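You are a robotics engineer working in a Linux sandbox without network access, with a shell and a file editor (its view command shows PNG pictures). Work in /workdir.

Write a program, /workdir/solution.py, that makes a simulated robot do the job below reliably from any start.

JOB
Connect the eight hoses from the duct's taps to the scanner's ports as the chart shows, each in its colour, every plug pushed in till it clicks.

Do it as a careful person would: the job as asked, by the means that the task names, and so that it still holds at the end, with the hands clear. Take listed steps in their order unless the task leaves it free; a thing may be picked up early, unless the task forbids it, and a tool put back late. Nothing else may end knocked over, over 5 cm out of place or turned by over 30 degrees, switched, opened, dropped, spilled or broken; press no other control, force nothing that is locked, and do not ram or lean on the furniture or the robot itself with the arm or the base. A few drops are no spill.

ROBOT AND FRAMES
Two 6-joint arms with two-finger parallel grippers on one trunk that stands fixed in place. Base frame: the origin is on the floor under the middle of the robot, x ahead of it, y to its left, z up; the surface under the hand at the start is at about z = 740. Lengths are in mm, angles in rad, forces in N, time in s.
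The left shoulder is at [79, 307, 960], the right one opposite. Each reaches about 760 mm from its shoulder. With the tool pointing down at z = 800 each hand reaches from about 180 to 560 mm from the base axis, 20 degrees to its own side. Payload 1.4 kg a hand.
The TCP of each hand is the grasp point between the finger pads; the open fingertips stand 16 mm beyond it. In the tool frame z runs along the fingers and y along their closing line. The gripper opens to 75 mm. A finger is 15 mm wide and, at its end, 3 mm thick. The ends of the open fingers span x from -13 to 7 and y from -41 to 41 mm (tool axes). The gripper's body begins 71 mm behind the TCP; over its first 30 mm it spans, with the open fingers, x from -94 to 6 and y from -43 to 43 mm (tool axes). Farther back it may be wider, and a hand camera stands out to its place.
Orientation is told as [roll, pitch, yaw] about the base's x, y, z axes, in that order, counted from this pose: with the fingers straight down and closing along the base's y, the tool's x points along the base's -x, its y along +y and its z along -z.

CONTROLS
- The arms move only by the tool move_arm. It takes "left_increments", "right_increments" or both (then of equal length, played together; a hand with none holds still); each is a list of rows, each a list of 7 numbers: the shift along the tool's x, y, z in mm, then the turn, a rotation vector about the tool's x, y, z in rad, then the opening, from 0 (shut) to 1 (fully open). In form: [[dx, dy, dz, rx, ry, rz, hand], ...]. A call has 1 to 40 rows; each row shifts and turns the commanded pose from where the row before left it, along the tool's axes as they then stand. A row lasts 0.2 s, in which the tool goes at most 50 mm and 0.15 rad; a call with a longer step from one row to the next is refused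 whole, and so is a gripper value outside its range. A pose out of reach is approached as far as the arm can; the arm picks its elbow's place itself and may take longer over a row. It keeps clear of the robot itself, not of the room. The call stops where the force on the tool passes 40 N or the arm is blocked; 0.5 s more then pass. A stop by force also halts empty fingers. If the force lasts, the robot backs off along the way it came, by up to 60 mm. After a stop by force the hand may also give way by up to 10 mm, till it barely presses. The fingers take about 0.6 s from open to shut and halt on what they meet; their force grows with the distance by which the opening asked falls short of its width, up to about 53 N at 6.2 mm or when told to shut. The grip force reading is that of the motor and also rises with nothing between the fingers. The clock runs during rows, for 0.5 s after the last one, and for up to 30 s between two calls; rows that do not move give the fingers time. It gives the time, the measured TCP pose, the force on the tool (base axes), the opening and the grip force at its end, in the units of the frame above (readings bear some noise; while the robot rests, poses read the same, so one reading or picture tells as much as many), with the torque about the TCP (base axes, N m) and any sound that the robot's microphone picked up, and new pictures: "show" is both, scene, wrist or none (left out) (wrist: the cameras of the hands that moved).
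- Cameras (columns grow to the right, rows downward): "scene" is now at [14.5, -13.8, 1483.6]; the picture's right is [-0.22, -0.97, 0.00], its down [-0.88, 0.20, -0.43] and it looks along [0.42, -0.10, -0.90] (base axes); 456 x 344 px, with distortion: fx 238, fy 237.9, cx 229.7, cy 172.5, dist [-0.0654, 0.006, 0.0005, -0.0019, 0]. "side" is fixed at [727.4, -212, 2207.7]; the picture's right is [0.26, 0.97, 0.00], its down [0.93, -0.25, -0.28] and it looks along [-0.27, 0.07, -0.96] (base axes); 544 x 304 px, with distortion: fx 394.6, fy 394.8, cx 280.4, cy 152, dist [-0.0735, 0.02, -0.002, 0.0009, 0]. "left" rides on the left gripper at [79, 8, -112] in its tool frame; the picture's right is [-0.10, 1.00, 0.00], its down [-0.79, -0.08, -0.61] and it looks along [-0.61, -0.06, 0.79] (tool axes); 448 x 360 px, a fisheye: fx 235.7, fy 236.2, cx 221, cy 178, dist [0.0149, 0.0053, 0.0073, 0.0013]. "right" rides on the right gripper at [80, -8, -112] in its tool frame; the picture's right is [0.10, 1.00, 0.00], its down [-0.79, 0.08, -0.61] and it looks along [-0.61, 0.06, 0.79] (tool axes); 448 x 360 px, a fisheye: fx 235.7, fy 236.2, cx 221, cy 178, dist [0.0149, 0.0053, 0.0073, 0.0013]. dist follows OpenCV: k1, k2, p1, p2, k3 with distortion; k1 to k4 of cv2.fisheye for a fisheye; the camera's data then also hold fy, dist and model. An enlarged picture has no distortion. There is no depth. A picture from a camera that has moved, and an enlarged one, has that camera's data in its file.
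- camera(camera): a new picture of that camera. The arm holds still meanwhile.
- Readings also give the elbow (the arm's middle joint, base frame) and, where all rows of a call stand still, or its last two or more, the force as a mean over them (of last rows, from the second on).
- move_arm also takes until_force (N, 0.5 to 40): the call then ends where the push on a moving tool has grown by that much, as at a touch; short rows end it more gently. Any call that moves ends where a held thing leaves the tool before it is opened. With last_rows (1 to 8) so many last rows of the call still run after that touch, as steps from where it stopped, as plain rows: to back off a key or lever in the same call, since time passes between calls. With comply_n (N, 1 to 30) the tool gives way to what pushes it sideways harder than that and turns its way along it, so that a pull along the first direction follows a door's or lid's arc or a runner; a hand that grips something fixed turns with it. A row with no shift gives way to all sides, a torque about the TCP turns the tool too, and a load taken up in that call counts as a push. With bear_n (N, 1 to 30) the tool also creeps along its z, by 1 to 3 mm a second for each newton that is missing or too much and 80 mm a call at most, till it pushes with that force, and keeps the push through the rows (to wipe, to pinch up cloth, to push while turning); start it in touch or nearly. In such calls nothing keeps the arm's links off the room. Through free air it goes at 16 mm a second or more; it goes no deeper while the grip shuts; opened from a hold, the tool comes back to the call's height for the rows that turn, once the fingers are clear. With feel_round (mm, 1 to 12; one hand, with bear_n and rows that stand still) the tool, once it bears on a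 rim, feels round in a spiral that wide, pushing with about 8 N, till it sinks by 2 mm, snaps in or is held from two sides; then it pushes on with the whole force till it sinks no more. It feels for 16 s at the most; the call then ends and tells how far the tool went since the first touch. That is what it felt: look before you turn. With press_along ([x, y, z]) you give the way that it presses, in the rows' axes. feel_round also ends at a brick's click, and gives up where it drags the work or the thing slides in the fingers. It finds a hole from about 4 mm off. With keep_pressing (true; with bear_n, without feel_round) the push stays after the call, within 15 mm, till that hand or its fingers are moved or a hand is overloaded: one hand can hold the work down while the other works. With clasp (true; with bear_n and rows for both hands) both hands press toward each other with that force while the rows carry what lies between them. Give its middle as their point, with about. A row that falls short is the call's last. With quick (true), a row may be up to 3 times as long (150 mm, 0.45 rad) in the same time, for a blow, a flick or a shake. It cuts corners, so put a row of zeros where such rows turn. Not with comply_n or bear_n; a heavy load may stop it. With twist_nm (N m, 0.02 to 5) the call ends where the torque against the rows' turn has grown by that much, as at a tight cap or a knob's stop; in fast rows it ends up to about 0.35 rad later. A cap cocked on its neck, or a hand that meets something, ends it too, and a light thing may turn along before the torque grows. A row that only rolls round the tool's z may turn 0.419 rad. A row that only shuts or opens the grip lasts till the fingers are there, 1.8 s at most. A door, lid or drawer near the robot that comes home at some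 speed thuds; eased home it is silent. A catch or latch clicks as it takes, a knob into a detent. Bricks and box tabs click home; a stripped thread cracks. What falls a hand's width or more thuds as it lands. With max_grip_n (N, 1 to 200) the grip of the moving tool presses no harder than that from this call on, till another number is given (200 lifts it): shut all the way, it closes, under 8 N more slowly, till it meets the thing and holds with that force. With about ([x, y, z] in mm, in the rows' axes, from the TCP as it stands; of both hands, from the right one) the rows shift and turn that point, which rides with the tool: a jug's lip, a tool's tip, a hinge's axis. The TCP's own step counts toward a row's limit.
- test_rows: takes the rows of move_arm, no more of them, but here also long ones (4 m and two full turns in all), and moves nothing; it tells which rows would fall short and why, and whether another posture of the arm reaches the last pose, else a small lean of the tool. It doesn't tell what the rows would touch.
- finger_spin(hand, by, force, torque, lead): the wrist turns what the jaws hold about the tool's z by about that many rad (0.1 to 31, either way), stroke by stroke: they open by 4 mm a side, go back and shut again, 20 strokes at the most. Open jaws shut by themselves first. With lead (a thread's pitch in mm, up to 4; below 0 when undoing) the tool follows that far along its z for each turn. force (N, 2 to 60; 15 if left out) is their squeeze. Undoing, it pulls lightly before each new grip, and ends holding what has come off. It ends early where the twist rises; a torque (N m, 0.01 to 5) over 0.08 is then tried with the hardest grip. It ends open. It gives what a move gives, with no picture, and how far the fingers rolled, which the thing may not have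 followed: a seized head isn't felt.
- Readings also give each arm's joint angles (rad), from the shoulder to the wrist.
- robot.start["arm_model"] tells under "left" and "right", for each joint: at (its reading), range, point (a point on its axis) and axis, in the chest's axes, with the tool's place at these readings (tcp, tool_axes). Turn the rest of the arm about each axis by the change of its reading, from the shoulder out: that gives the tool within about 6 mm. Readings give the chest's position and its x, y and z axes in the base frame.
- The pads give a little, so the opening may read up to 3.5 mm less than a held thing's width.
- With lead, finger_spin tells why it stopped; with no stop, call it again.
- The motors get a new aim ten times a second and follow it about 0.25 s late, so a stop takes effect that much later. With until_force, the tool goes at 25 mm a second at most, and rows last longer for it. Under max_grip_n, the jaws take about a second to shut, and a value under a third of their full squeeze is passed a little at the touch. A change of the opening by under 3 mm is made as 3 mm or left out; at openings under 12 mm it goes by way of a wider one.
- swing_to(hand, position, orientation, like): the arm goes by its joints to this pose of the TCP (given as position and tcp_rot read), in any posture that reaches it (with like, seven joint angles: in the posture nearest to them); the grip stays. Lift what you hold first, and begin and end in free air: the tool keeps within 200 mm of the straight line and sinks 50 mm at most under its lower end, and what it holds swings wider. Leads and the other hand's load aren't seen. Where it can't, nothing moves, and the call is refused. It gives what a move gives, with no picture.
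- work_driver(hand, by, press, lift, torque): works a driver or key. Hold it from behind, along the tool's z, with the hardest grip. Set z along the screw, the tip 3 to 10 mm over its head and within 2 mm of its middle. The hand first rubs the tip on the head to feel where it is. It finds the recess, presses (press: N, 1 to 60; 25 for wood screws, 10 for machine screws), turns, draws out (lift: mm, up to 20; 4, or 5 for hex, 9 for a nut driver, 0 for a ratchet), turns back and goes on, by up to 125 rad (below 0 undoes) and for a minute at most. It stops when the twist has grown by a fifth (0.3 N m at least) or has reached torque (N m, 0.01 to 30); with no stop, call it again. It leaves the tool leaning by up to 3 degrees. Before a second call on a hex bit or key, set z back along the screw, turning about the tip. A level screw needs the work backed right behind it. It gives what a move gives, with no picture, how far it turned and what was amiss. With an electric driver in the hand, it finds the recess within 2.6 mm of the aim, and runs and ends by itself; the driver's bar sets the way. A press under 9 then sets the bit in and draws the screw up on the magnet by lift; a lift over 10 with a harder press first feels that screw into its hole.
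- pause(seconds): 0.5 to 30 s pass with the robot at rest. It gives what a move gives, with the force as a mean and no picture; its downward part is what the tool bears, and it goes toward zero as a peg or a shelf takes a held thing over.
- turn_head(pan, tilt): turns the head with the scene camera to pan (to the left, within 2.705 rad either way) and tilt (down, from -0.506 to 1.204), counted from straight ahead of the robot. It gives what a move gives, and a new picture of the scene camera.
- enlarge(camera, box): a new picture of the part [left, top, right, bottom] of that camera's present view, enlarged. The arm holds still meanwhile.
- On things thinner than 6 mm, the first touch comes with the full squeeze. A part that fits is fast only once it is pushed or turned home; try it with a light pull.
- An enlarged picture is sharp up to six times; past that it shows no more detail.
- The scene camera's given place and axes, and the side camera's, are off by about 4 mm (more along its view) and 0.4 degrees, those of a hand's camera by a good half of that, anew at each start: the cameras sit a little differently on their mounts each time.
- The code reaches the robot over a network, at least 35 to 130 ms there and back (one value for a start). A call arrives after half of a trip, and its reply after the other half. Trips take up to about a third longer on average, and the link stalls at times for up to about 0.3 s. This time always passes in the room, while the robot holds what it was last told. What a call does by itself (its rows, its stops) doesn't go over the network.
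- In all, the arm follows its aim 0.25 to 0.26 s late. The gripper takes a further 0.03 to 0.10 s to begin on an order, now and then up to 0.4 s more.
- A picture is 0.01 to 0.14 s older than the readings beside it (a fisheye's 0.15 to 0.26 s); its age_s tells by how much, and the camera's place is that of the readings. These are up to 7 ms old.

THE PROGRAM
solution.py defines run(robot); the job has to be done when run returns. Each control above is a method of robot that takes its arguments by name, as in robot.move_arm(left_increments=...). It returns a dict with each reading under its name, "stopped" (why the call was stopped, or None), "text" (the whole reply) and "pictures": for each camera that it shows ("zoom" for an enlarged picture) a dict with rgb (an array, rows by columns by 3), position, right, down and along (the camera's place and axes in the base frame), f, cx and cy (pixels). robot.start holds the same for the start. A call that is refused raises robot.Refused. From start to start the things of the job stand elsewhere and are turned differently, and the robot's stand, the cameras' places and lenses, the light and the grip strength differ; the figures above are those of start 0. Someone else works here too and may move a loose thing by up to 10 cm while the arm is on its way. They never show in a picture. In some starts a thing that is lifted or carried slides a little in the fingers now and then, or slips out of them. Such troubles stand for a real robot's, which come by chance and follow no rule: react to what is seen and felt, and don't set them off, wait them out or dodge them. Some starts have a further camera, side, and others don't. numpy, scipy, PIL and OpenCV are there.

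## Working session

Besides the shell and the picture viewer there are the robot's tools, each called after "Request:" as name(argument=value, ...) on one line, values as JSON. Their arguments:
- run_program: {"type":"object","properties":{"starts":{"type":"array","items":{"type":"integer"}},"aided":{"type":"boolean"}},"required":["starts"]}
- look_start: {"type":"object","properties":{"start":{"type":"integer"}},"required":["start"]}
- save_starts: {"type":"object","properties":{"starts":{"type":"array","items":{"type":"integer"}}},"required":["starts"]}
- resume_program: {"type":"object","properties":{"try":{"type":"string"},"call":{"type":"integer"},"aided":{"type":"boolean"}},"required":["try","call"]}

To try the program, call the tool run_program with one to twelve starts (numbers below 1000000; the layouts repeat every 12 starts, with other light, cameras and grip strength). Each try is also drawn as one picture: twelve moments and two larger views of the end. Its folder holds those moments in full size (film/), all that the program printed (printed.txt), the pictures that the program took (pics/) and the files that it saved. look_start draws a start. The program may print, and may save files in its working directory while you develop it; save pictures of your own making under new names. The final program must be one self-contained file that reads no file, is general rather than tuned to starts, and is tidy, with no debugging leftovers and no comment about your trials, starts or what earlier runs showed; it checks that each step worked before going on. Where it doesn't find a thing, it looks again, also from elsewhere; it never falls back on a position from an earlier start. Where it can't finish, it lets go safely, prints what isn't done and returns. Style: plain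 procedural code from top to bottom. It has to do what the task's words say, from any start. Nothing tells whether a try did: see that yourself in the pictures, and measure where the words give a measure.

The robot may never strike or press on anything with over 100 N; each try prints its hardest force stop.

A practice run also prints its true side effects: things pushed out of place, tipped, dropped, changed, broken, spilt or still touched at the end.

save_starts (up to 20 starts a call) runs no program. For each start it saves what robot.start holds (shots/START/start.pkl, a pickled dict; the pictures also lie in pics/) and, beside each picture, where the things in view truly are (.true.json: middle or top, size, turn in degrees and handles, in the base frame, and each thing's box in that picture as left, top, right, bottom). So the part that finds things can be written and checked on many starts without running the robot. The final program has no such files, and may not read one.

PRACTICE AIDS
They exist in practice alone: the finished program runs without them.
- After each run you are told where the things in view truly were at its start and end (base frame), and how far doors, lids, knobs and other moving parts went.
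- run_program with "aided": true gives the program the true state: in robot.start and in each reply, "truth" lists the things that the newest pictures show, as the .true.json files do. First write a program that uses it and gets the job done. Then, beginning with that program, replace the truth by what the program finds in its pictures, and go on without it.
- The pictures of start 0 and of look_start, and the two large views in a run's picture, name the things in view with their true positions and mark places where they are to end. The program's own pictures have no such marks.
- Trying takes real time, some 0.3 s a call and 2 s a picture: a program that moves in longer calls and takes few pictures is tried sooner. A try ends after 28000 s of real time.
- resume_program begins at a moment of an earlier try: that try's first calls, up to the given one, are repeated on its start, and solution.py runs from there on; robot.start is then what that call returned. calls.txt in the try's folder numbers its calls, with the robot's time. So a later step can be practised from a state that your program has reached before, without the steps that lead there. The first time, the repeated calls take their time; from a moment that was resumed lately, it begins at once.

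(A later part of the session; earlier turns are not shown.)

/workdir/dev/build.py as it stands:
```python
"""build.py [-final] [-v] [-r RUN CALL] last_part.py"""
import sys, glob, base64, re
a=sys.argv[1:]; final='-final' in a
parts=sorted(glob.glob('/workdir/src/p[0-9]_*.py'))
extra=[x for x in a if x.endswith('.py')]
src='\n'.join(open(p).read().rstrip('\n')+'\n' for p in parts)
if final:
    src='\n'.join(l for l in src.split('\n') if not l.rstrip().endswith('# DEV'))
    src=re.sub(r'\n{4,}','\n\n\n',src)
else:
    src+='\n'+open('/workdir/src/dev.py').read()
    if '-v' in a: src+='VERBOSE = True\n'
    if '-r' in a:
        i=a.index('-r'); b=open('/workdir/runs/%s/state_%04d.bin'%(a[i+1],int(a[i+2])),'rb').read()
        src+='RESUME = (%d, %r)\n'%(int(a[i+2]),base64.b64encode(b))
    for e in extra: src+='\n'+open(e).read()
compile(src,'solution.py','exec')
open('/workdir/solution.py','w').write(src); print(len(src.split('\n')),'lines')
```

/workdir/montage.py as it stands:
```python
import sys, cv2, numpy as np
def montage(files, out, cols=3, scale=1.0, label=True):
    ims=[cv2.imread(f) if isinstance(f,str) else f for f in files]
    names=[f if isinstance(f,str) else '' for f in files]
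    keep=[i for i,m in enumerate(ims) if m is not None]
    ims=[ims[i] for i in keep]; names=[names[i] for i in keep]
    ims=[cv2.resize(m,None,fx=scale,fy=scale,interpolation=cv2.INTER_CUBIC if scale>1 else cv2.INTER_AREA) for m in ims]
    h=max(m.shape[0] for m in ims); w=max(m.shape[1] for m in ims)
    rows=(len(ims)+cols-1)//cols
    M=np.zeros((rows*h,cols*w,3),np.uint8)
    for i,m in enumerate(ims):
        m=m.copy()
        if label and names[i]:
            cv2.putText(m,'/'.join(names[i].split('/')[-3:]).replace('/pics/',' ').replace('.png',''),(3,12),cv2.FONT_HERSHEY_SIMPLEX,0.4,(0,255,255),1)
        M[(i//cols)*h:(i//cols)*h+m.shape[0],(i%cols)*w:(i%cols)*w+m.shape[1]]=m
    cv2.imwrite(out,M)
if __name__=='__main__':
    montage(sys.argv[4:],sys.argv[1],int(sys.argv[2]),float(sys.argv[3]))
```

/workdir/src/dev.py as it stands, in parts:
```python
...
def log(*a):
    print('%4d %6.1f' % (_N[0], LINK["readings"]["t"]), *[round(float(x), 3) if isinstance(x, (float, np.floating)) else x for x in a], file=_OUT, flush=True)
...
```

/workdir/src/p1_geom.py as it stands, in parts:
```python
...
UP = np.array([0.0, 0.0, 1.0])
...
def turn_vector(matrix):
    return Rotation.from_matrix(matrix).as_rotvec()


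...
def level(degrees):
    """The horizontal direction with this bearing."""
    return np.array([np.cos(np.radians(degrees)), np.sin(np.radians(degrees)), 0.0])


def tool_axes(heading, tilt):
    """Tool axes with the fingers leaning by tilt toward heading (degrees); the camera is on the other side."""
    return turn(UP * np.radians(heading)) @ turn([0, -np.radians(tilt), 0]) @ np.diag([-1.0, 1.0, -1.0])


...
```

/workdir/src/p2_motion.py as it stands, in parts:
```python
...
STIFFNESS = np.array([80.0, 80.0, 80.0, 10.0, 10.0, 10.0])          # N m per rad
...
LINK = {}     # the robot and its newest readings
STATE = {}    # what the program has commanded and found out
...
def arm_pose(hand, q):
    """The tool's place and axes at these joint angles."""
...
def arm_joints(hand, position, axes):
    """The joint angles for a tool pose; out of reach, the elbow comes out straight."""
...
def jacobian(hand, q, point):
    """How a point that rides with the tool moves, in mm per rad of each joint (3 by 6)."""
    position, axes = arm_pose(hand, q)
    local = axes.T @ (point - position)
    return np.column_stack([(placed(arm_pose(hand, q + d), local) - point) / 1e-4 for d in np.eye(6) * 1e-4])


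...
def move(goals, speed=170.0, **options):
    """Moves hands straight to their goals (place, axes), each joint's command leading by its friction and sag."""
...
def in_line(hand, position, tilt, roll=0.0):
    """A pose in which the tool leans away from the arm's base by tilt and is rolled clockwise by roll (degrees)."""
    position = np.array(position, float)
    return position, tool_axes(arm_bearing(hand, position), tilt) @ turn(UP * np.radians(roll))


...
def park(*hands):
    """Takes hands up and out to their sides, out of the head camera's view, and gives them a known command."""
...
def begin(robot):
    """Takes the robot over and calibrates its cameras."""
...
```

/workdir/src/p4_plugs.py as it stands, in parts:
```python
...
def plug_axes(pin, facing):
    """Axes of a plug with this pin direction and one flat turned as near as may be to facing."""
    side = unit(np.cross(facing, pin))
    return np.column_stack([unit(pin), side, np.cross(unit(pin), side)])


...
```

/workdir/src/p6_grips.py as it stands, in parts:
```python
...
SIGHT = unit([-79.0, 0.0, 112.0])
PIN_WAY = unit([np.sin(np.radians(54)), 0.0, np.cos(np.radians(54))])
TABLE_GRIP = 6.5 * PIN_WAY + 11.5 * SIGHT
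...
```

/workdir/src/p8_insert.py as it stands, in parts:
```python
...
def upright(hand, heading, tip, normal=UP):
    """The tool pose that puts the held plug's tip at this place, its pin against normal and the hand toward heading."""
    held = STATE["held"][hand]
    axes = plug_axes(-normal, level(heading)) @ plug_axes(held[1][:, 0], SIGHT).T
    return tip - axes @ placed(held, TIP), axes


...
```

```bash
cd /workdir; cat > dev/e22.py <<'EOF'
import re
def probe(h,*poses):
    p0,R0=arm_pose(h,STATE['aim'][h]); rows=[]
    for p,R in poses:
        p=np.array(p,float); rows.append([*map(float,R0.T@(p-p0)),*map(float,turn_vector(R0.T@R)),0.2]); p0,R0=p,R
    t=LINK['robot'].test_rows(**{h+'_increments':rows})['text']
    m=re.search(r"row (\d+): ([^;]*); short by ([\d.]+)",t)
    return 'ok' if not m else (int(m.group(1)),m.group(2)[-12:],float(m.group(3)))
def limit(h,a,b,R):
    a=np.array(a,float); b=np.array(b,float); lo,hi=0,1; why=None
    for _ in range(7):
        s=(lo+hi)/2; r=probe(h,([400,a[1],900],R),(a,R),(a+s*(b-a),R))
        if r=='ok': lo=s
        else: hi=s; why=r
    return np.round(a+lo*(b-a)),why
def run(robot):
    begin(robot); park('left','right'); h='right'
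    move({h:in_line(h,(400,-200,950),20)})
    for t in (0,20):
      for z in (700,680,670,660,650,640,620,600): log('tilt',t,'z',z,limit(h,[350,-50,z],[94,-50,z],tool_axes(0,t)))
    for hd in (45,60,75,90):
      for z in (640,600): log('hd',hd,'z',z,limit(h,[350,-50,z],[94,-50,z],tool_axes(hd,0)))
    for z in (790,780,770,760): log('tilt 50 z',z,limit(h,[400,-50,z],[144,-50,z],tool_axes(0,50)))
    for y in (-200,-300): log('y',y,limit(h,[350,y,620],[94,y,620],tool_axes(45,0)))
    for tip in ((283,-66,772),(291,-136,772),(343,-171,772),(387,-171,772)):
      for heading in (42,55,64,75):
        out=[]
        for force in (30,40):
          for share in (0.15,0.3,0.45):
            STATE['held']={h:(TABLE_GRIP+SIGHT,plug_axes(PIN_WAY,SIGHT))}
            p,R=upright(h,heading,np.array(tip,float)); q=arm_joints(h,p,R)
            lead=jacobian(h,q,np.array(tip,float)).T@(force*(share*level(heading)-UP))/1000/STIFFNESS
            r=probe(h,([400,tip[1],900],R),([400,tip[1],p[2]],R),*[arm_pose(h,q+s*lead) for s in np.linspace(0,1,9)])
            out.append(r if r=='ok' else '%d%s%.0f'%(r[0]-3,r[1][-4:],r[2]))
        log(tip,heading,out)
EOF
python3 dev/build.py dev/e22.py
```

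```text
1466 lines
```

Request:
run_program(starts=[8], aided=true)

```text
start 8: the program ran to its end; ended at 25 s after 314 calls; force stops 0; side effects: none; picture: runs/032_start8/film.png
truly, at the start (base frame, mm): red test hose middle [343.0, 269.0, 744.0]; red hose plug middle [354.0, 166.0, 747.0], turned -161.0 degrees; red hose plug middle [394.0, 180.0, 747.0], turned -162.0 degrees; red test hose middle [275.0, 331.0, 744.0]; red hose plug middle [233.0, 238.0, 747.0], turned 167.0 degrees; red hose plug middle [272.0, 227.0, 747.0], turned 169.0 degrees; red test hose middle [425.0, 356.0, 744.0]; red hose plug middle [390.0, 259.0, 747.0], turned 172.0 degrees; red hose plug middle [432.0, 254.0, 747.0], turned 172.0 degrees; red test hose middle [530.0, 309.0, 744.0]; red hose plug middle [538.0, 206.0, 747.0], turned -163.0 degrees; red hose plug middle [578.0, 218.0, 747.0], turned -163.0 degrees; blue test hose middle [189.0, -433.0, 744.0]; blue hose plug middle [189.0, -331.0, 747.0], turned -12.0 degrees; blue hose plug middle [230.0, -339.0, 747.0], turned -12.0 degrees; blue test hose middle [293.0, -434.0, 744.0]
truly, at the end (base frame, mm): red test hose middle [343.0, 269.0, 744.0]; red hose plug middle [354.0, 166.0, 747.0], turned -161.0 degrees; red hose plug middle [394.0, 180.0, 747.0], turned -162.0 degrees; red test hose middle [275.0, 331.0, 744.0]; red hose plug middle [233.0, 238.0, 747.0], turned 167.0 degrees; red hose plug middle [272.0, 227.0, 747.0], turned 169.0 degrees; red test hose middle [425.0, 356.0, 744.0]; red hose plug middle [390.0, 259.0, 747.0], turned 172.0 degrees; red hose plug middle [432.0, 254.0, 747.0], turned 172.0 degrees; red test hose middle [530.0, 309.0, 744.0]; red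 hose plug middle [538.0, 206.0, 747.0], turned -163.0 degrees; red hose plug middle [578.0, 218.0, 747.0], turned -163.0 degrees; blue test hose middle [189.0, -433.0, 744.0]; blue hose plug middle [189.0, -331.0, 747.0], turned -12.0 degrees; blue hose plug middle [230.0, -339.0, 747.0], turned -12.0 degrees; blue test hose middle [293.0, -434.0, 744.0]
```

```bash
cd /workdir; cat runs/032_start8/out.txt | cut -c12-170
```

```text
 mount left [1.16 1.4  3.1 ] [0.92 0.97 1.13]
 mount right [-0.45  1.82  2.05] [0.93 0.99 1.1 ]
   parked left [ -1. -10.   7.   4.  -1.   2.]
   parked right [ 1. -5.  6. -4. -2.  1.]
 tilt 0 z 700 (array([264., -50., 700.]), (3, "robot's body", 6.0))
 tilt 0 z 680 (array([264., -50., 680.]), (3, "robot's body", 6.0))
 tilt 0 z 670 (array([262., -50., 670.]), (3, "robot's body", 6.0))
 tilt 0 z 660 (array([250., -50., 660.]), (3, "robot's body", 4.0))
 tilt 0 z 650 (array([174., -50., 650.]), (3, "robot's body", 4.0))
 tilt 0 z 640 (array([174., -50., 640.]), (3, "robot's body", 4.0))
 tilt 0 z 620 (array([174., -50., 620.]), (3, "robot's body", 4.0))
 tilt 0 z 600 (array([172., -50., 600.]), (3, "robot's body", 6.0))
 tilt 20 z 700 (array([292., -50., 700.]), (3, "robot's body", 4.0))
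 tilt 20 z 680 (array([224., -50., 680.]), (3, "robot's body", 5.0))
 tilt 20 z 670 (array([212., -50., 670.]), (3, "robot's body", 4.0))
 tilt 20 z 660 (array([212., -50., 660.]), (3, "robot's body", 4.0))
 tilt 20 z 650 (array([224., -50., 650.]), (3, "robot's body", 4.0))
 tilt 20 z 640 (array([228., -50., 640.]), (3, "robot's body", 4.0))
 tilt 20 z 620 (array([232., -50., 620.]), (3, "robot's body", 4.0))
 tilt 20 z 600 (array([234., -50., 600.]), (3, "robot's body", 4.0))
 hd 45 z 640 (array([176., -50., 640.]), (3, "robot's body", 5.0))
 hd 45 z 600 (array([178., -50., 600.]), (3, "robot's body", 4.0))
 hd 60 z 640 (array([184., -50., 640.]), (3, "robot's body", 4.0))
 hd 60 z 600 (array([186., -50., 600.]), (3, "robot's body", 4.0))
 hd 75 z 640 (array([194., -50., 640.]), (3, "robot's body", 5.0))
 hd 75 z 600 (array([198., -50., 600.]), (3, "robot's body", 4.0))
 hd 90 z 640 (array([206., -50., 640.]), (3, "robot's body", 5.0))
 hd 90 z 600 (array([210., -50., 600.]), (3, "robot's body", 3.0))
 tilt 50 z 790 (array([322., -50., 790.]), (3, "robot's body", 4.0))
 tilt 50 z 780 (array([322., -50., 780.]), (3, "robot's body", 4.0))
 tilt 50 z 770 (array([320., -50., 770.]), (3, "robot's body", 4.0))
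 tilt 50 z 760 (array([300., -50., 760.]), (3, "robot's body", 4.0))
 y -200 (array([ 178., -200.,  620.]), (3, "robot's body", 4.0))
 y -300 (array([ 176., -300.,  620.]), (3, "robot's body", 4.0))
 (283, -66, 772) 42 ['0body12', '0body12', '0body12', '0body12', '0body12', '0body12']
 (283, -66, 772) 55 ['2body9', '3body17', '3body3', '2body23', '2body11', '3body15']
 (283, -66, 772) 64 ['4body12', '5body11', '7body15', '3body14', '4body16', '5body11']
 (283, -66, 772) 75 ['5body10', '6body9', '7body5', '4body17', '5body18', '6body14']
 (291, -136, 772) 42 ['0body4', '0body4', '0body4', '0body4', '0body4', '0body4']
 (291, -136, 772) 55 ['3body19', '3body7', '4body5', '2body14', '3body22', '3body5']
 (291, -136, 772) 64 ['5body17', '6body13', '7body4', '4body22', '4body4', '6body14']
 (291, -136, 772) 75 ['6body4', '7body5', 'ok', '5body12', '6body15', '7body13']
 (343, -171, 772) 42 ['4body12', '5body10', '7body9', '3body12', '4body16', '5body7']
 (343, -171, 772) 55 ['6body3', '8body10', 'ok', '5body16', '6body10', '8body10']
 (343, -171, 772) 64 ['ok', 'ok', 'ok', '7body14', '8body5', 'ok']
 (343, -171, 772) 75 ['ok', 'ok', 'ok', 'ok', 'ok', 'ok']
 (387, -171, 772) 42 ['7body18', 'ok', 'ok', '5body10', '6body4', 'ok']
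 (387, -171, 772) 55 ['ok', 'ok', 'ok', '7body10', 'ok', 'ok']
 (387, -171, 772) 64 ['ok', 'ok', 'ok', 'ok', 'ok', 'ok']
 (387, -171, 772) 75 ['ok', 'ok', 'ok', 'ok', 'ok', 'ok']
```

```bash
cd /workdir; s(){ echo "## $1"; awk -v a=$2 -v b=$3 '$1>=a && $1<=b' runs/$1/out.txt | grep -v "track\|checkpoint\|parked" | cut -c1-175; }; s 031_start3 306 345; s 031_start9 326 395
```

```text
## 031_start3
 310  428.2 choices (393 -342: 0.6) (428 -320: 0.9) (527 -425: 4.5) (482 -471: 7.9) (486 -425: 9.2)
 313  435.4 near [([390.0, -345.0, 742.0], np.float64(2.9)), ([426.0, -324.0, 743.0], np.float64(3.6))]
 315  437.8 lying r [ 391. -347.  744.] pin 5.2 y -0.6 dep 29.8 th 55.0 side 0.4 roll -2 mis 0.00 q 0.87 w 31.9
 316  437.8   !! move_arm ['stopped in row 3 (right hand): the force on the tool passed its limit at 40 N (the readings are from after the stop); the commanded pose is now the
 316  439.5   move r [ 394. -353.  755.] err [ 1.6  0.1 10.4] [-0.  -0.4  0. ] sag [ 0  0  5 -2  4 -1] F [0.4, 0.7, 0.6]
 316  439.5 TROUBLE an arm was held up
 316  439.5 ====== ('F', '4', 'blue')
 324  447.1 choices (428 -320: 0.9) (393 -342: 3.1) (527 -425: 4.4) (482 -470: 7.6) (486 -425: 9.7)
 327  454.6 near [([426.0, -322.0, 743.0], np.float64(3.2))]
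 329  456.7 lying r [ 427. -324.  744.] pin 4.3 y -0.5 dep 25.7 th 54.8 side -6.5 roll -1 mis 0.00 q 0.90 w 31.9
 331  458.5 lying r [ 427. -325.  743.] pin 5.3 y 0.1 dep 15.8 th 54.4 side -7.2 roll -1 mis 0.00 q 0.90 w 31.9
 333  460.3 lying r [ 427. -324.  743.] pin 5.0 y 0.3 dep 15.5 th 54.3 side -6.9 roll -2 mis 0.00 q 0.87 w 31.9
 335  462.1 lying r [ 427. -325.  743.] pin 5.6 y -0.0 dep 15.3 th 54.5 side -7.5 roll -1 mis 0.00 q 0.88 w 31.9
 337  465.8   move r [ 428. -330.  848.] err [  1.9  -0.4 -13.7] [-0.3 -0.4  0.2] sag [  1  -3  -2  -4 -11   1] F [0.1, -0.4, -1.4]
 338  465.8 held r [ 429. -325.  819.] pin 5.7 y 0.8 dep 14.9 th 54.7 side 0.5 roll -0 mis 0.07 q 0.92 w 14.6
 339  465.8   !! move_arm ['heard: thud']
 343  481.8 hanging l [349.  16. 958.] pin 69.5 y 4.2 dep 66.9 th 69.4 side -4.2 roll -29 mis 0.05 q 0.00 w 74.7
 343  481.8   hangs at [-20.  64. -42.]
 345  484.8 hanging l [349.  22. 957.] pin 11.5 y 0.7 dep 65.2 th 68.6 side -1.5 roll 29 mis 0.05 q 0.00 w 39.7
## 031_start9
 333  480.9 choices (311 -239: 0.6) (348 -219: 0.6) (420 -344: 4.0) (386 -380: 6.7) (372 -323: 7.6) (417 -318: 8.0) (485 -275: 15.4)
 336  491.9 near [([340.0, -223.0, 741.0], np.float64(2.1)), ([306.0, -246.0, 737.0], np.float64(3.2))]
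 338  494.2 lying r [ 338. -225.  738.] pin 6.0 y -3.4 dep 34.7 th 53.3 side 0.6 roll 4 mis 0.00 q 0.89 w 32.4
 339  496.2   move r [ 341. -230.  750.] err [ 2.5  1.3 11.1] [ 0.1  0.3 -0.2] sag [ -3  19  10 -23   3   4] F [1.3, 1.2, 8.5]
 340  496.2 lying r [ 337. -227.  737.] pin 5.8 y -4.7 dep 23.9 th 53.3 side 0.2 roll 5 mis 0.00 q 0.86 w 32.2
 341  498.0   move r [ 340. -232.  749.] err [ 3.8  2.6 12. ] [ 0.4  0.1 -0. ] sag [ -8  30  22 -30  -3   8] F [3.6, 1.5, 14.1]
 342  498.0 lying r [ 337. -227.  736.] pin 6.1 y -4.8 dep 24.7 th 52.8 side -0.1 roll 5 mis 0.00 q 0.89 w 32.2
 343  499.9   move r [ 340. -233.  747.] err [ 2.6  2.5 12.7] [ 0.8  0.4 -0.5] sag [ -9  30  29 -30 -14  11] F [4.9, 1.4, 16.7]
 344  499.9 lying r [ 335. -227.  735.] pin 6.5 y -5.1 dep 25.7 th 52.6 side -0.7 roll 5 mis 0.00 q 0.88 w 31.9
 345  501.5 LOST right 1.7
 345  501.5 TROUBLE the fingers did not close on the plug
 345  501.5 ====== ('E', '7', 'blue')
 346  501.5   !! move_arm ['stopped in row 7 (right hand): the held thing left the tool; the commanded pose is now the measured one']
 346  503.4   move r [ 335. -233.  930.] err [ -5.4  -1.6 -18.3] [0.2 1.8 0.1] sag [ -9  30  29 -30 -14  11] F [0.6, 0.3, 0.1]
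 347  507.6   move r [ 250. -500. 1020.] err [ -1.9  -6.5 -14.2] [ 0.5  2.  -0. ] sag [ -3   6  13 -12  -3   2] F [0.6, 0.3, -0.8]
 353  509.5 choices (345 -336: 4.3) (396 -311: 6.1) (473 -271: 8.5) (313 -241: 8.6) (333 -228: 10.8)
 356  522.5 near [([392.0, -307.0, 751.0], np.float64(3.9)), ([343.0, -334.0, 763.0], np.float64(4.7)), ([377.0, -384.0, 751.0], np.float64(8.9))]
 358  531.8 lying r [ 387. -321.  738.] pin -1.5 y -9.8 dep 44.3 th 51.3 side 0.3 roll 5 mis 0.00 q 0.88 w 31.9
 359  533.7   move r [ 389. -327.  750.] err [2.4 2.6 9.1] [ 0.4 -0.3 -0.2] sag [ -3  16  -2 -10  -8   1] F [-0.9, 2.1, 4.2]
 360  533.7 lying r [ 383. -324.  739.] pin 3.7 y -8.2 dep 19.3 th 63.6 side 0.1 roll 4 mis 0.00 q 0.90 w 31.9
 361  535.5   move r [ 385. -330.  751.] err [4.7 4.4 7.4] [ 1.3 -0.2 -0.6] sag [ -7  19   9 -26 -27   5] F [-0.3, 2.5, 5.7]
 362  535.5 lying r [ 382. -325.  739.] pin 3.6 y -7.6 dep 19.7 th 62.7 side 1.1 roll 4 mis 0.00 q 0.88 w 31.7
 363  537.3   move r [ 384. -331.  750.] err [3.8 3.2 8. ] [ 1.4 -0.  -0.7] sag [ -8  23  18 -30 -30   7] F [4.3, 0.1, 6.7]
 364  537.3 lying r [ 379. -327.  739.] pin 3.4 y -8.7 dep 19.4 th 62.3 side -0.9 roll 4 mis 0.00 q 0.85 w 31.7
 366  541.4   move r [ 382. -328.  869.] err [ -4.4  -3.5 -16.5] [-0.6  1.   0.6] sag [ -7   1   8  -8 -14   6] F [0.2, -0.2, -0.9]
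 367  541.4 held r [ 375. -326.  832.] pin 5.5 y -0.5 dep 20.3 th 60.2 side 1.5 roll 17 mis 0.09 q 0.78 w 12.7
 369  547.1   !! move_arm ['heard: thud']
 372  557.3 hanging l [335.  19. 959.] pin 69.7 y -8.2 dep 67.5 th 66.8 side -6.4 roll 26 mis 0.09 q 0.00 w 74.9
 372  557.3   hangs at [-32.  58. -41.]
 374  560.3 hanging l [353.  25. 956.] pin 11.9 y 19.1 dep 70.5 th 64.3 side -5.9 roll -23 mis 0.05 q 0.00 w 40.1
 376  562.5 hanging l [354.  22. 953.] pin 9.8 y 1.1 dep 40.6 th 57.4 side 4.3 roll 25 mis 0.05 q 0.92 w 40.1
 378  564.9 hanging l [353.  21. 953.] pin 9.2 y -1.9 dep 11.4 th 54.7 side -0.2 roll 25 mis 0.05 q 0.89 w 40.1
 380  567.0 held l [355.  22. 953.] pin 9.5 y 0.3 dep 10.3 th 54.6 side 0.3 roll 27 mis 0.07 q 0.85 w 13.2
 381  567.0   !! move_arm ['stopped in row 18 (right hand): the held thing left the tool; the commanded pose is now the measured one']
 381  572.8 TROUBLE an arm was held up
 382  574.0 ====== ('E', '7', 'blue')
 382  574.0 LOST right 0.0
 385  580.6 hanging r [385.   1. 977.] pin 57.5 y -31.2 dep 91.5 th 68.0 side -6.1 roll 27 mis 0.12 q 0.00 w 74.9
 385  580.6   hangs at [ 16. -47. -23.]
 387  582.8 hanging r [379.   6. 972.] pin 15.0 y 7.7 dep 73.8 th 59.7 side 15.2 roll 25 mis 0.07 q 0.00 w 40.1
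 389  585.4 hanging r [379.   3. 968.] pin 11.8 y -2.2 dep 33.8 th 69.6 side -5.3 roll -25 mis 0.04 q 0.86 w 40.1
 392  588.4 hanging r [382.  44. 959.] pin 5.3 y 9.2 dep 52.1 th 48.0 side -7.9 roll -23 mis 0.07 q 0.00 w 40.1
 395  590.7 TROUBLE the hanging plug is not in view
```

```bash
cd /workdir; ls runs/031_start3/*table.jpg runs/031_start9/*table.jpg runs/031_start4/*table.jpg | tr '\n' ' '; python3 montage.py tmp/m.png 4 0.8 runs/031_start3/0227_table.jpg runs/031_start3/0310_table.jpg runs/031_start3/0474_table.jpg runs/031_start4/0261_table.jpg runs/031_start9/0087_table.jpg runs/031_start9/0195_table.jpg runs/031_start9/0332_table.jpg runs/031_start9/035?_table.jpg
```

```text
runs/031_start3/0018_table.jpg runs/031_start3/0083_table.jpg runs/031_start3/0156_table.jpg runs/031_start3/0227_table.jpg runs/031_start3/0232_table.jpg runs/031_start3/0237_table.jpg runs/031_start3/0242_table.jpg runs/031_start3/0310_table.jpg runs/031_start3/0324_table.jpg runs/031_start3/0393_table.jpg runs/031_start3/0474_table.jpg runs/031_start3/0479_table.jpg runs/031_start3/0484_table.jpg runs/031_start4/0018_table.jpg runs/031_start4/0091_table.jpg runs/031_start4/0169_table.jpg runs/031_start4/0261_table.jpg runs/031_start4/0266_table.jpg runs/031_start4/0271_table.jpg runs/031_start4/0276_table.jpg runs/031_start4/0353_table.jpg runs/031_start4/0424_table.jpg runs/031_start9/0018_table.jpg runs/031_start9/0087_table.jpg runs/031_start9/0195_table.jpg runs/031_start9/0300_table.jpg runs/031_start9/0311_table.jpg runs/031_start9/0322_table.jpg runs/031_start9/0333_table.jpg runs/031_start9/0353_table.jpg [ WARN:0@0.021] global loadsave.cpp:275 findDecoder imread_('runs/031_start9/0332_table.jpg'): can't open/read file: check file path/integrity
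```

View /workdir/tmp/m.png

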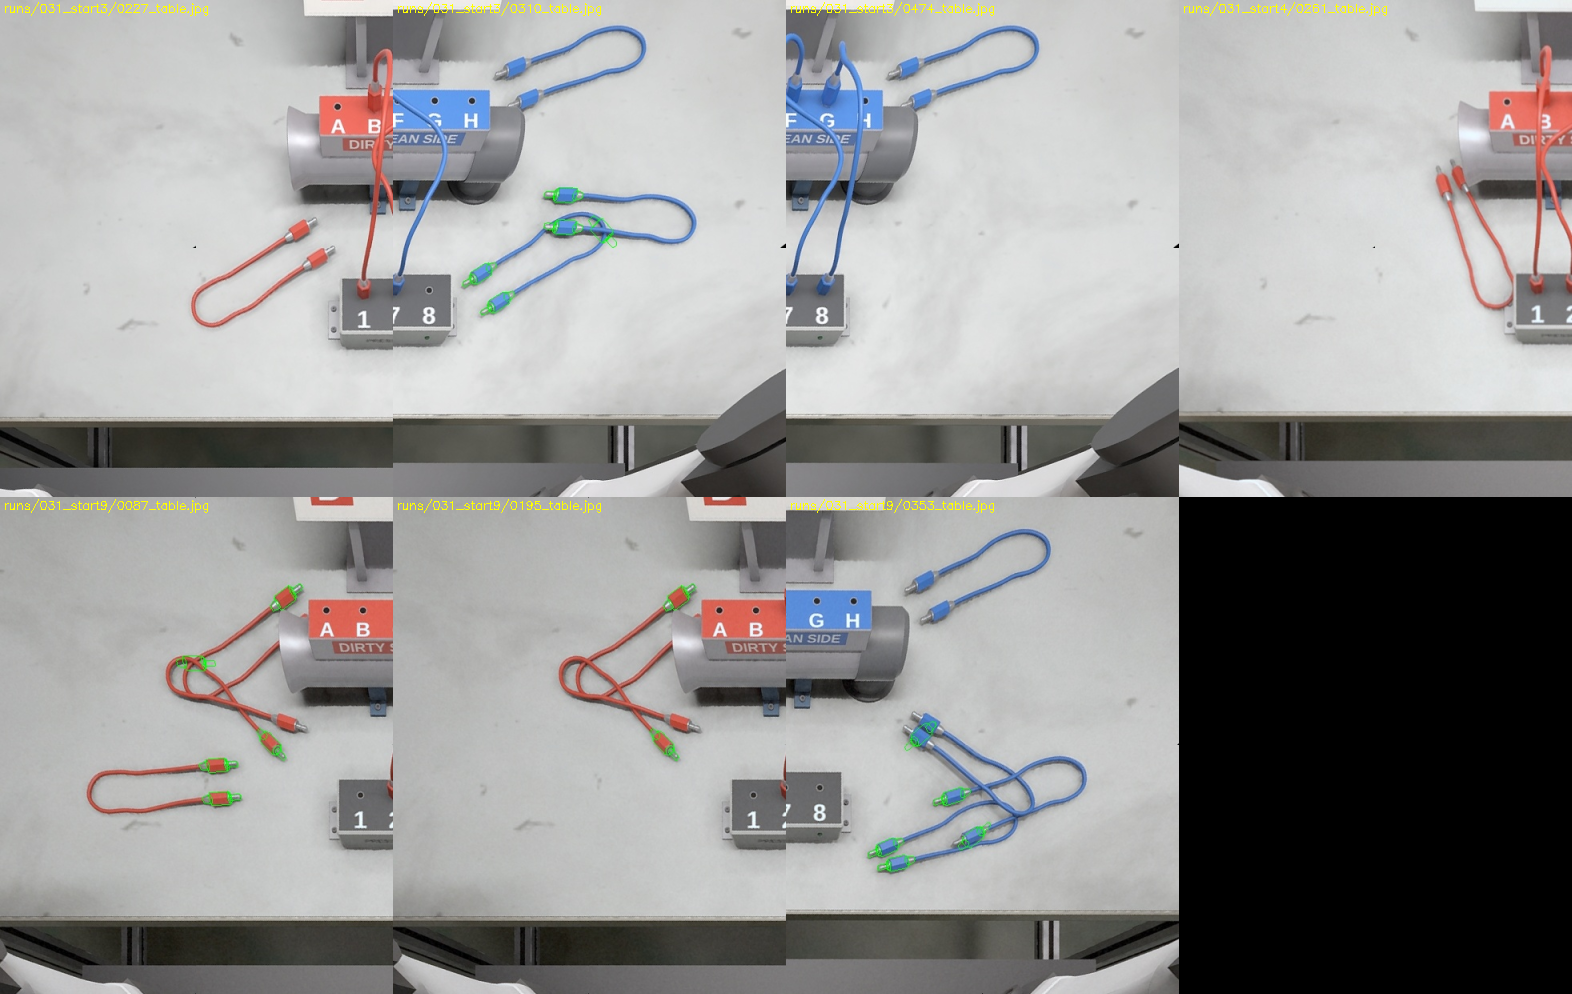

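```bash
cd /workdir; ls runs/031_start9/film | tr '\n' ' '; python3 montage.py tmp/m.png 4 0.8 runs/031_start9/0333_table.jpg runs/031_start9/0336_near.jpg runs/031_start9/0340_lying.jpg runs/031_start9/0344_lying.jpg runs/031_start9/0356_near.jpg runs/031_start9/0362_lying.jpg runs/031_start3/0313_near.jpg runs/031_start3/0335_lying.jpg runs/031_start9/0389_hanging.jpg runs/031_start9/0392_hanging.jpg $(ls runs/031_start4/04[67]?_hanging.jpg | tail -2); awk '$1>=452 && $1<=491' runs/031_start4/out.txt | grep -v "track\|checkpoint\|parked" | cut -c1-150
```

```text
00_0s.png 01_21s.png 02_67s.png 03_90s.png 04_115s.png 05_167s.png 06_213s.png 07_284s.png 08_356s.png 09_431s.png 10_537s.png 11_592s.png  453  618.2 held l [ 370.   96. 1044.] pin 10.1 y -0.7 dep 12.0 th 55.2 side 0.0 roll -15 mis 0.11 q 0.86 w 13.9
 454  618.2 held r [ 439.  -89. 1042.] pin 6.7 y -0.5 dep 16.8 th 55.9 side -1.2 roll -9 mis 0.18 q 0.78 w 14.6
 454  618.2 faults [np.float64(0.51), np.float64(1.04)]
 460  632.5 hanging r [394.   7. 967.] pin 65.7 y -39.7 dep 102.2 th 60.8 side 12.4 roll 23 mis 0.07 q 0.00 w 75.1
 460  632.5   hangs at [ 25. -40. -33.]
 462  634.7 hanging r [394.  -5. 968.] pin 9.0 y -3.6 dep 60.5 th 61.4 side 21.9 roll 24 mis 0.08 q 0.00 w 40.1
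 464  637.6 hanging r [393. -12. 968.] pin 6.5 y -0.4 dep 29.2 th 73.6 side -6.0 roll 26 mis 0.07 q 0.82 w 40.1
 467  640.9 hanging r [400.  31. 966.] pin -4.0 y 6.7 dep 52.5 th 44.4 side -14.9 roll -20 mis 0.09 q 0.00 w 40.1
 470  643.9 TROUBLE the hanging plug is not in view
 471  645.2 ====== ('G', '8', 'blue')
 474  649.2 hanging r [368.  -5. 973.] pin 60.1 y -17.5 dep 81.1 th 50.2 side 30.8 roll 13 mis 0.14 q 0.00 w 75.1
 474  649.2   hangs at [ -1. -52. -27.]
 476  651.2 hanging r [385. -10. 968.] pin 15.4 y -18.4 dep 73.1 th 79.7 side 12.2 roll -20 mis 0.09 q 0.00 w 40.1
 479  654.4 hanging r [395.  11. 962.] pin 4.0 y -2.1 dep 58.0 th 50.9 side -6.3 roll -28 mis 0.10 q 0.00 w 40.1
 482  656.8 hanging r [394.  41. 959.] pin 5.8 y 12.9 dep 37.0 th 53.3 side -2.4 roll -26 mis 0.08 q 0.00 w 40.1
 485  659.0 hanging r [401.  81. 959.] pin -1.8 y 10.5 dep 50.2 th 55.9 side 11.3 roll -29 mis 0.09 q 0.00 w 40.1
 487  661.7 hanging r [406.  93. 972.] pin -6.7 y 2.3 dep 23.3 th 61.5 side -21.3 roll 11 mis 0.05 q 0.81 w 40.1
 488  661.7   !! move_arm ['right hand out of reach, approached as far as the arm can: row 6 (row 6: the arm would meet the other arm; short by 3.0 mm
 488  664.6   move r [401.  85. 982.] err [ -4.3  -4.1 -12.1] [ 1.1  6.6 -0.2] sag [ 30 -20  15 -29 -30  23] F [0.5, 0.1, -0.4]
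 490  664.6 TROUBLE the hanging plug is not in view
 491  664.6   !! move_arm ['right hand out of reach, approached as far as the arm can: row 1 (row 1: the arm would meet the other arm; short by 28.0 m
 491  665.5   move r [ 397.   80. 1000.] err [  0.    0.  -30.4] [-0.  -0.1 -0.1] sag [ 30 -20 -30  30 -30  23] F [1.3, 1.6, 0.0]
 491  665.5 ====== ('G', '8', 'blue')
```

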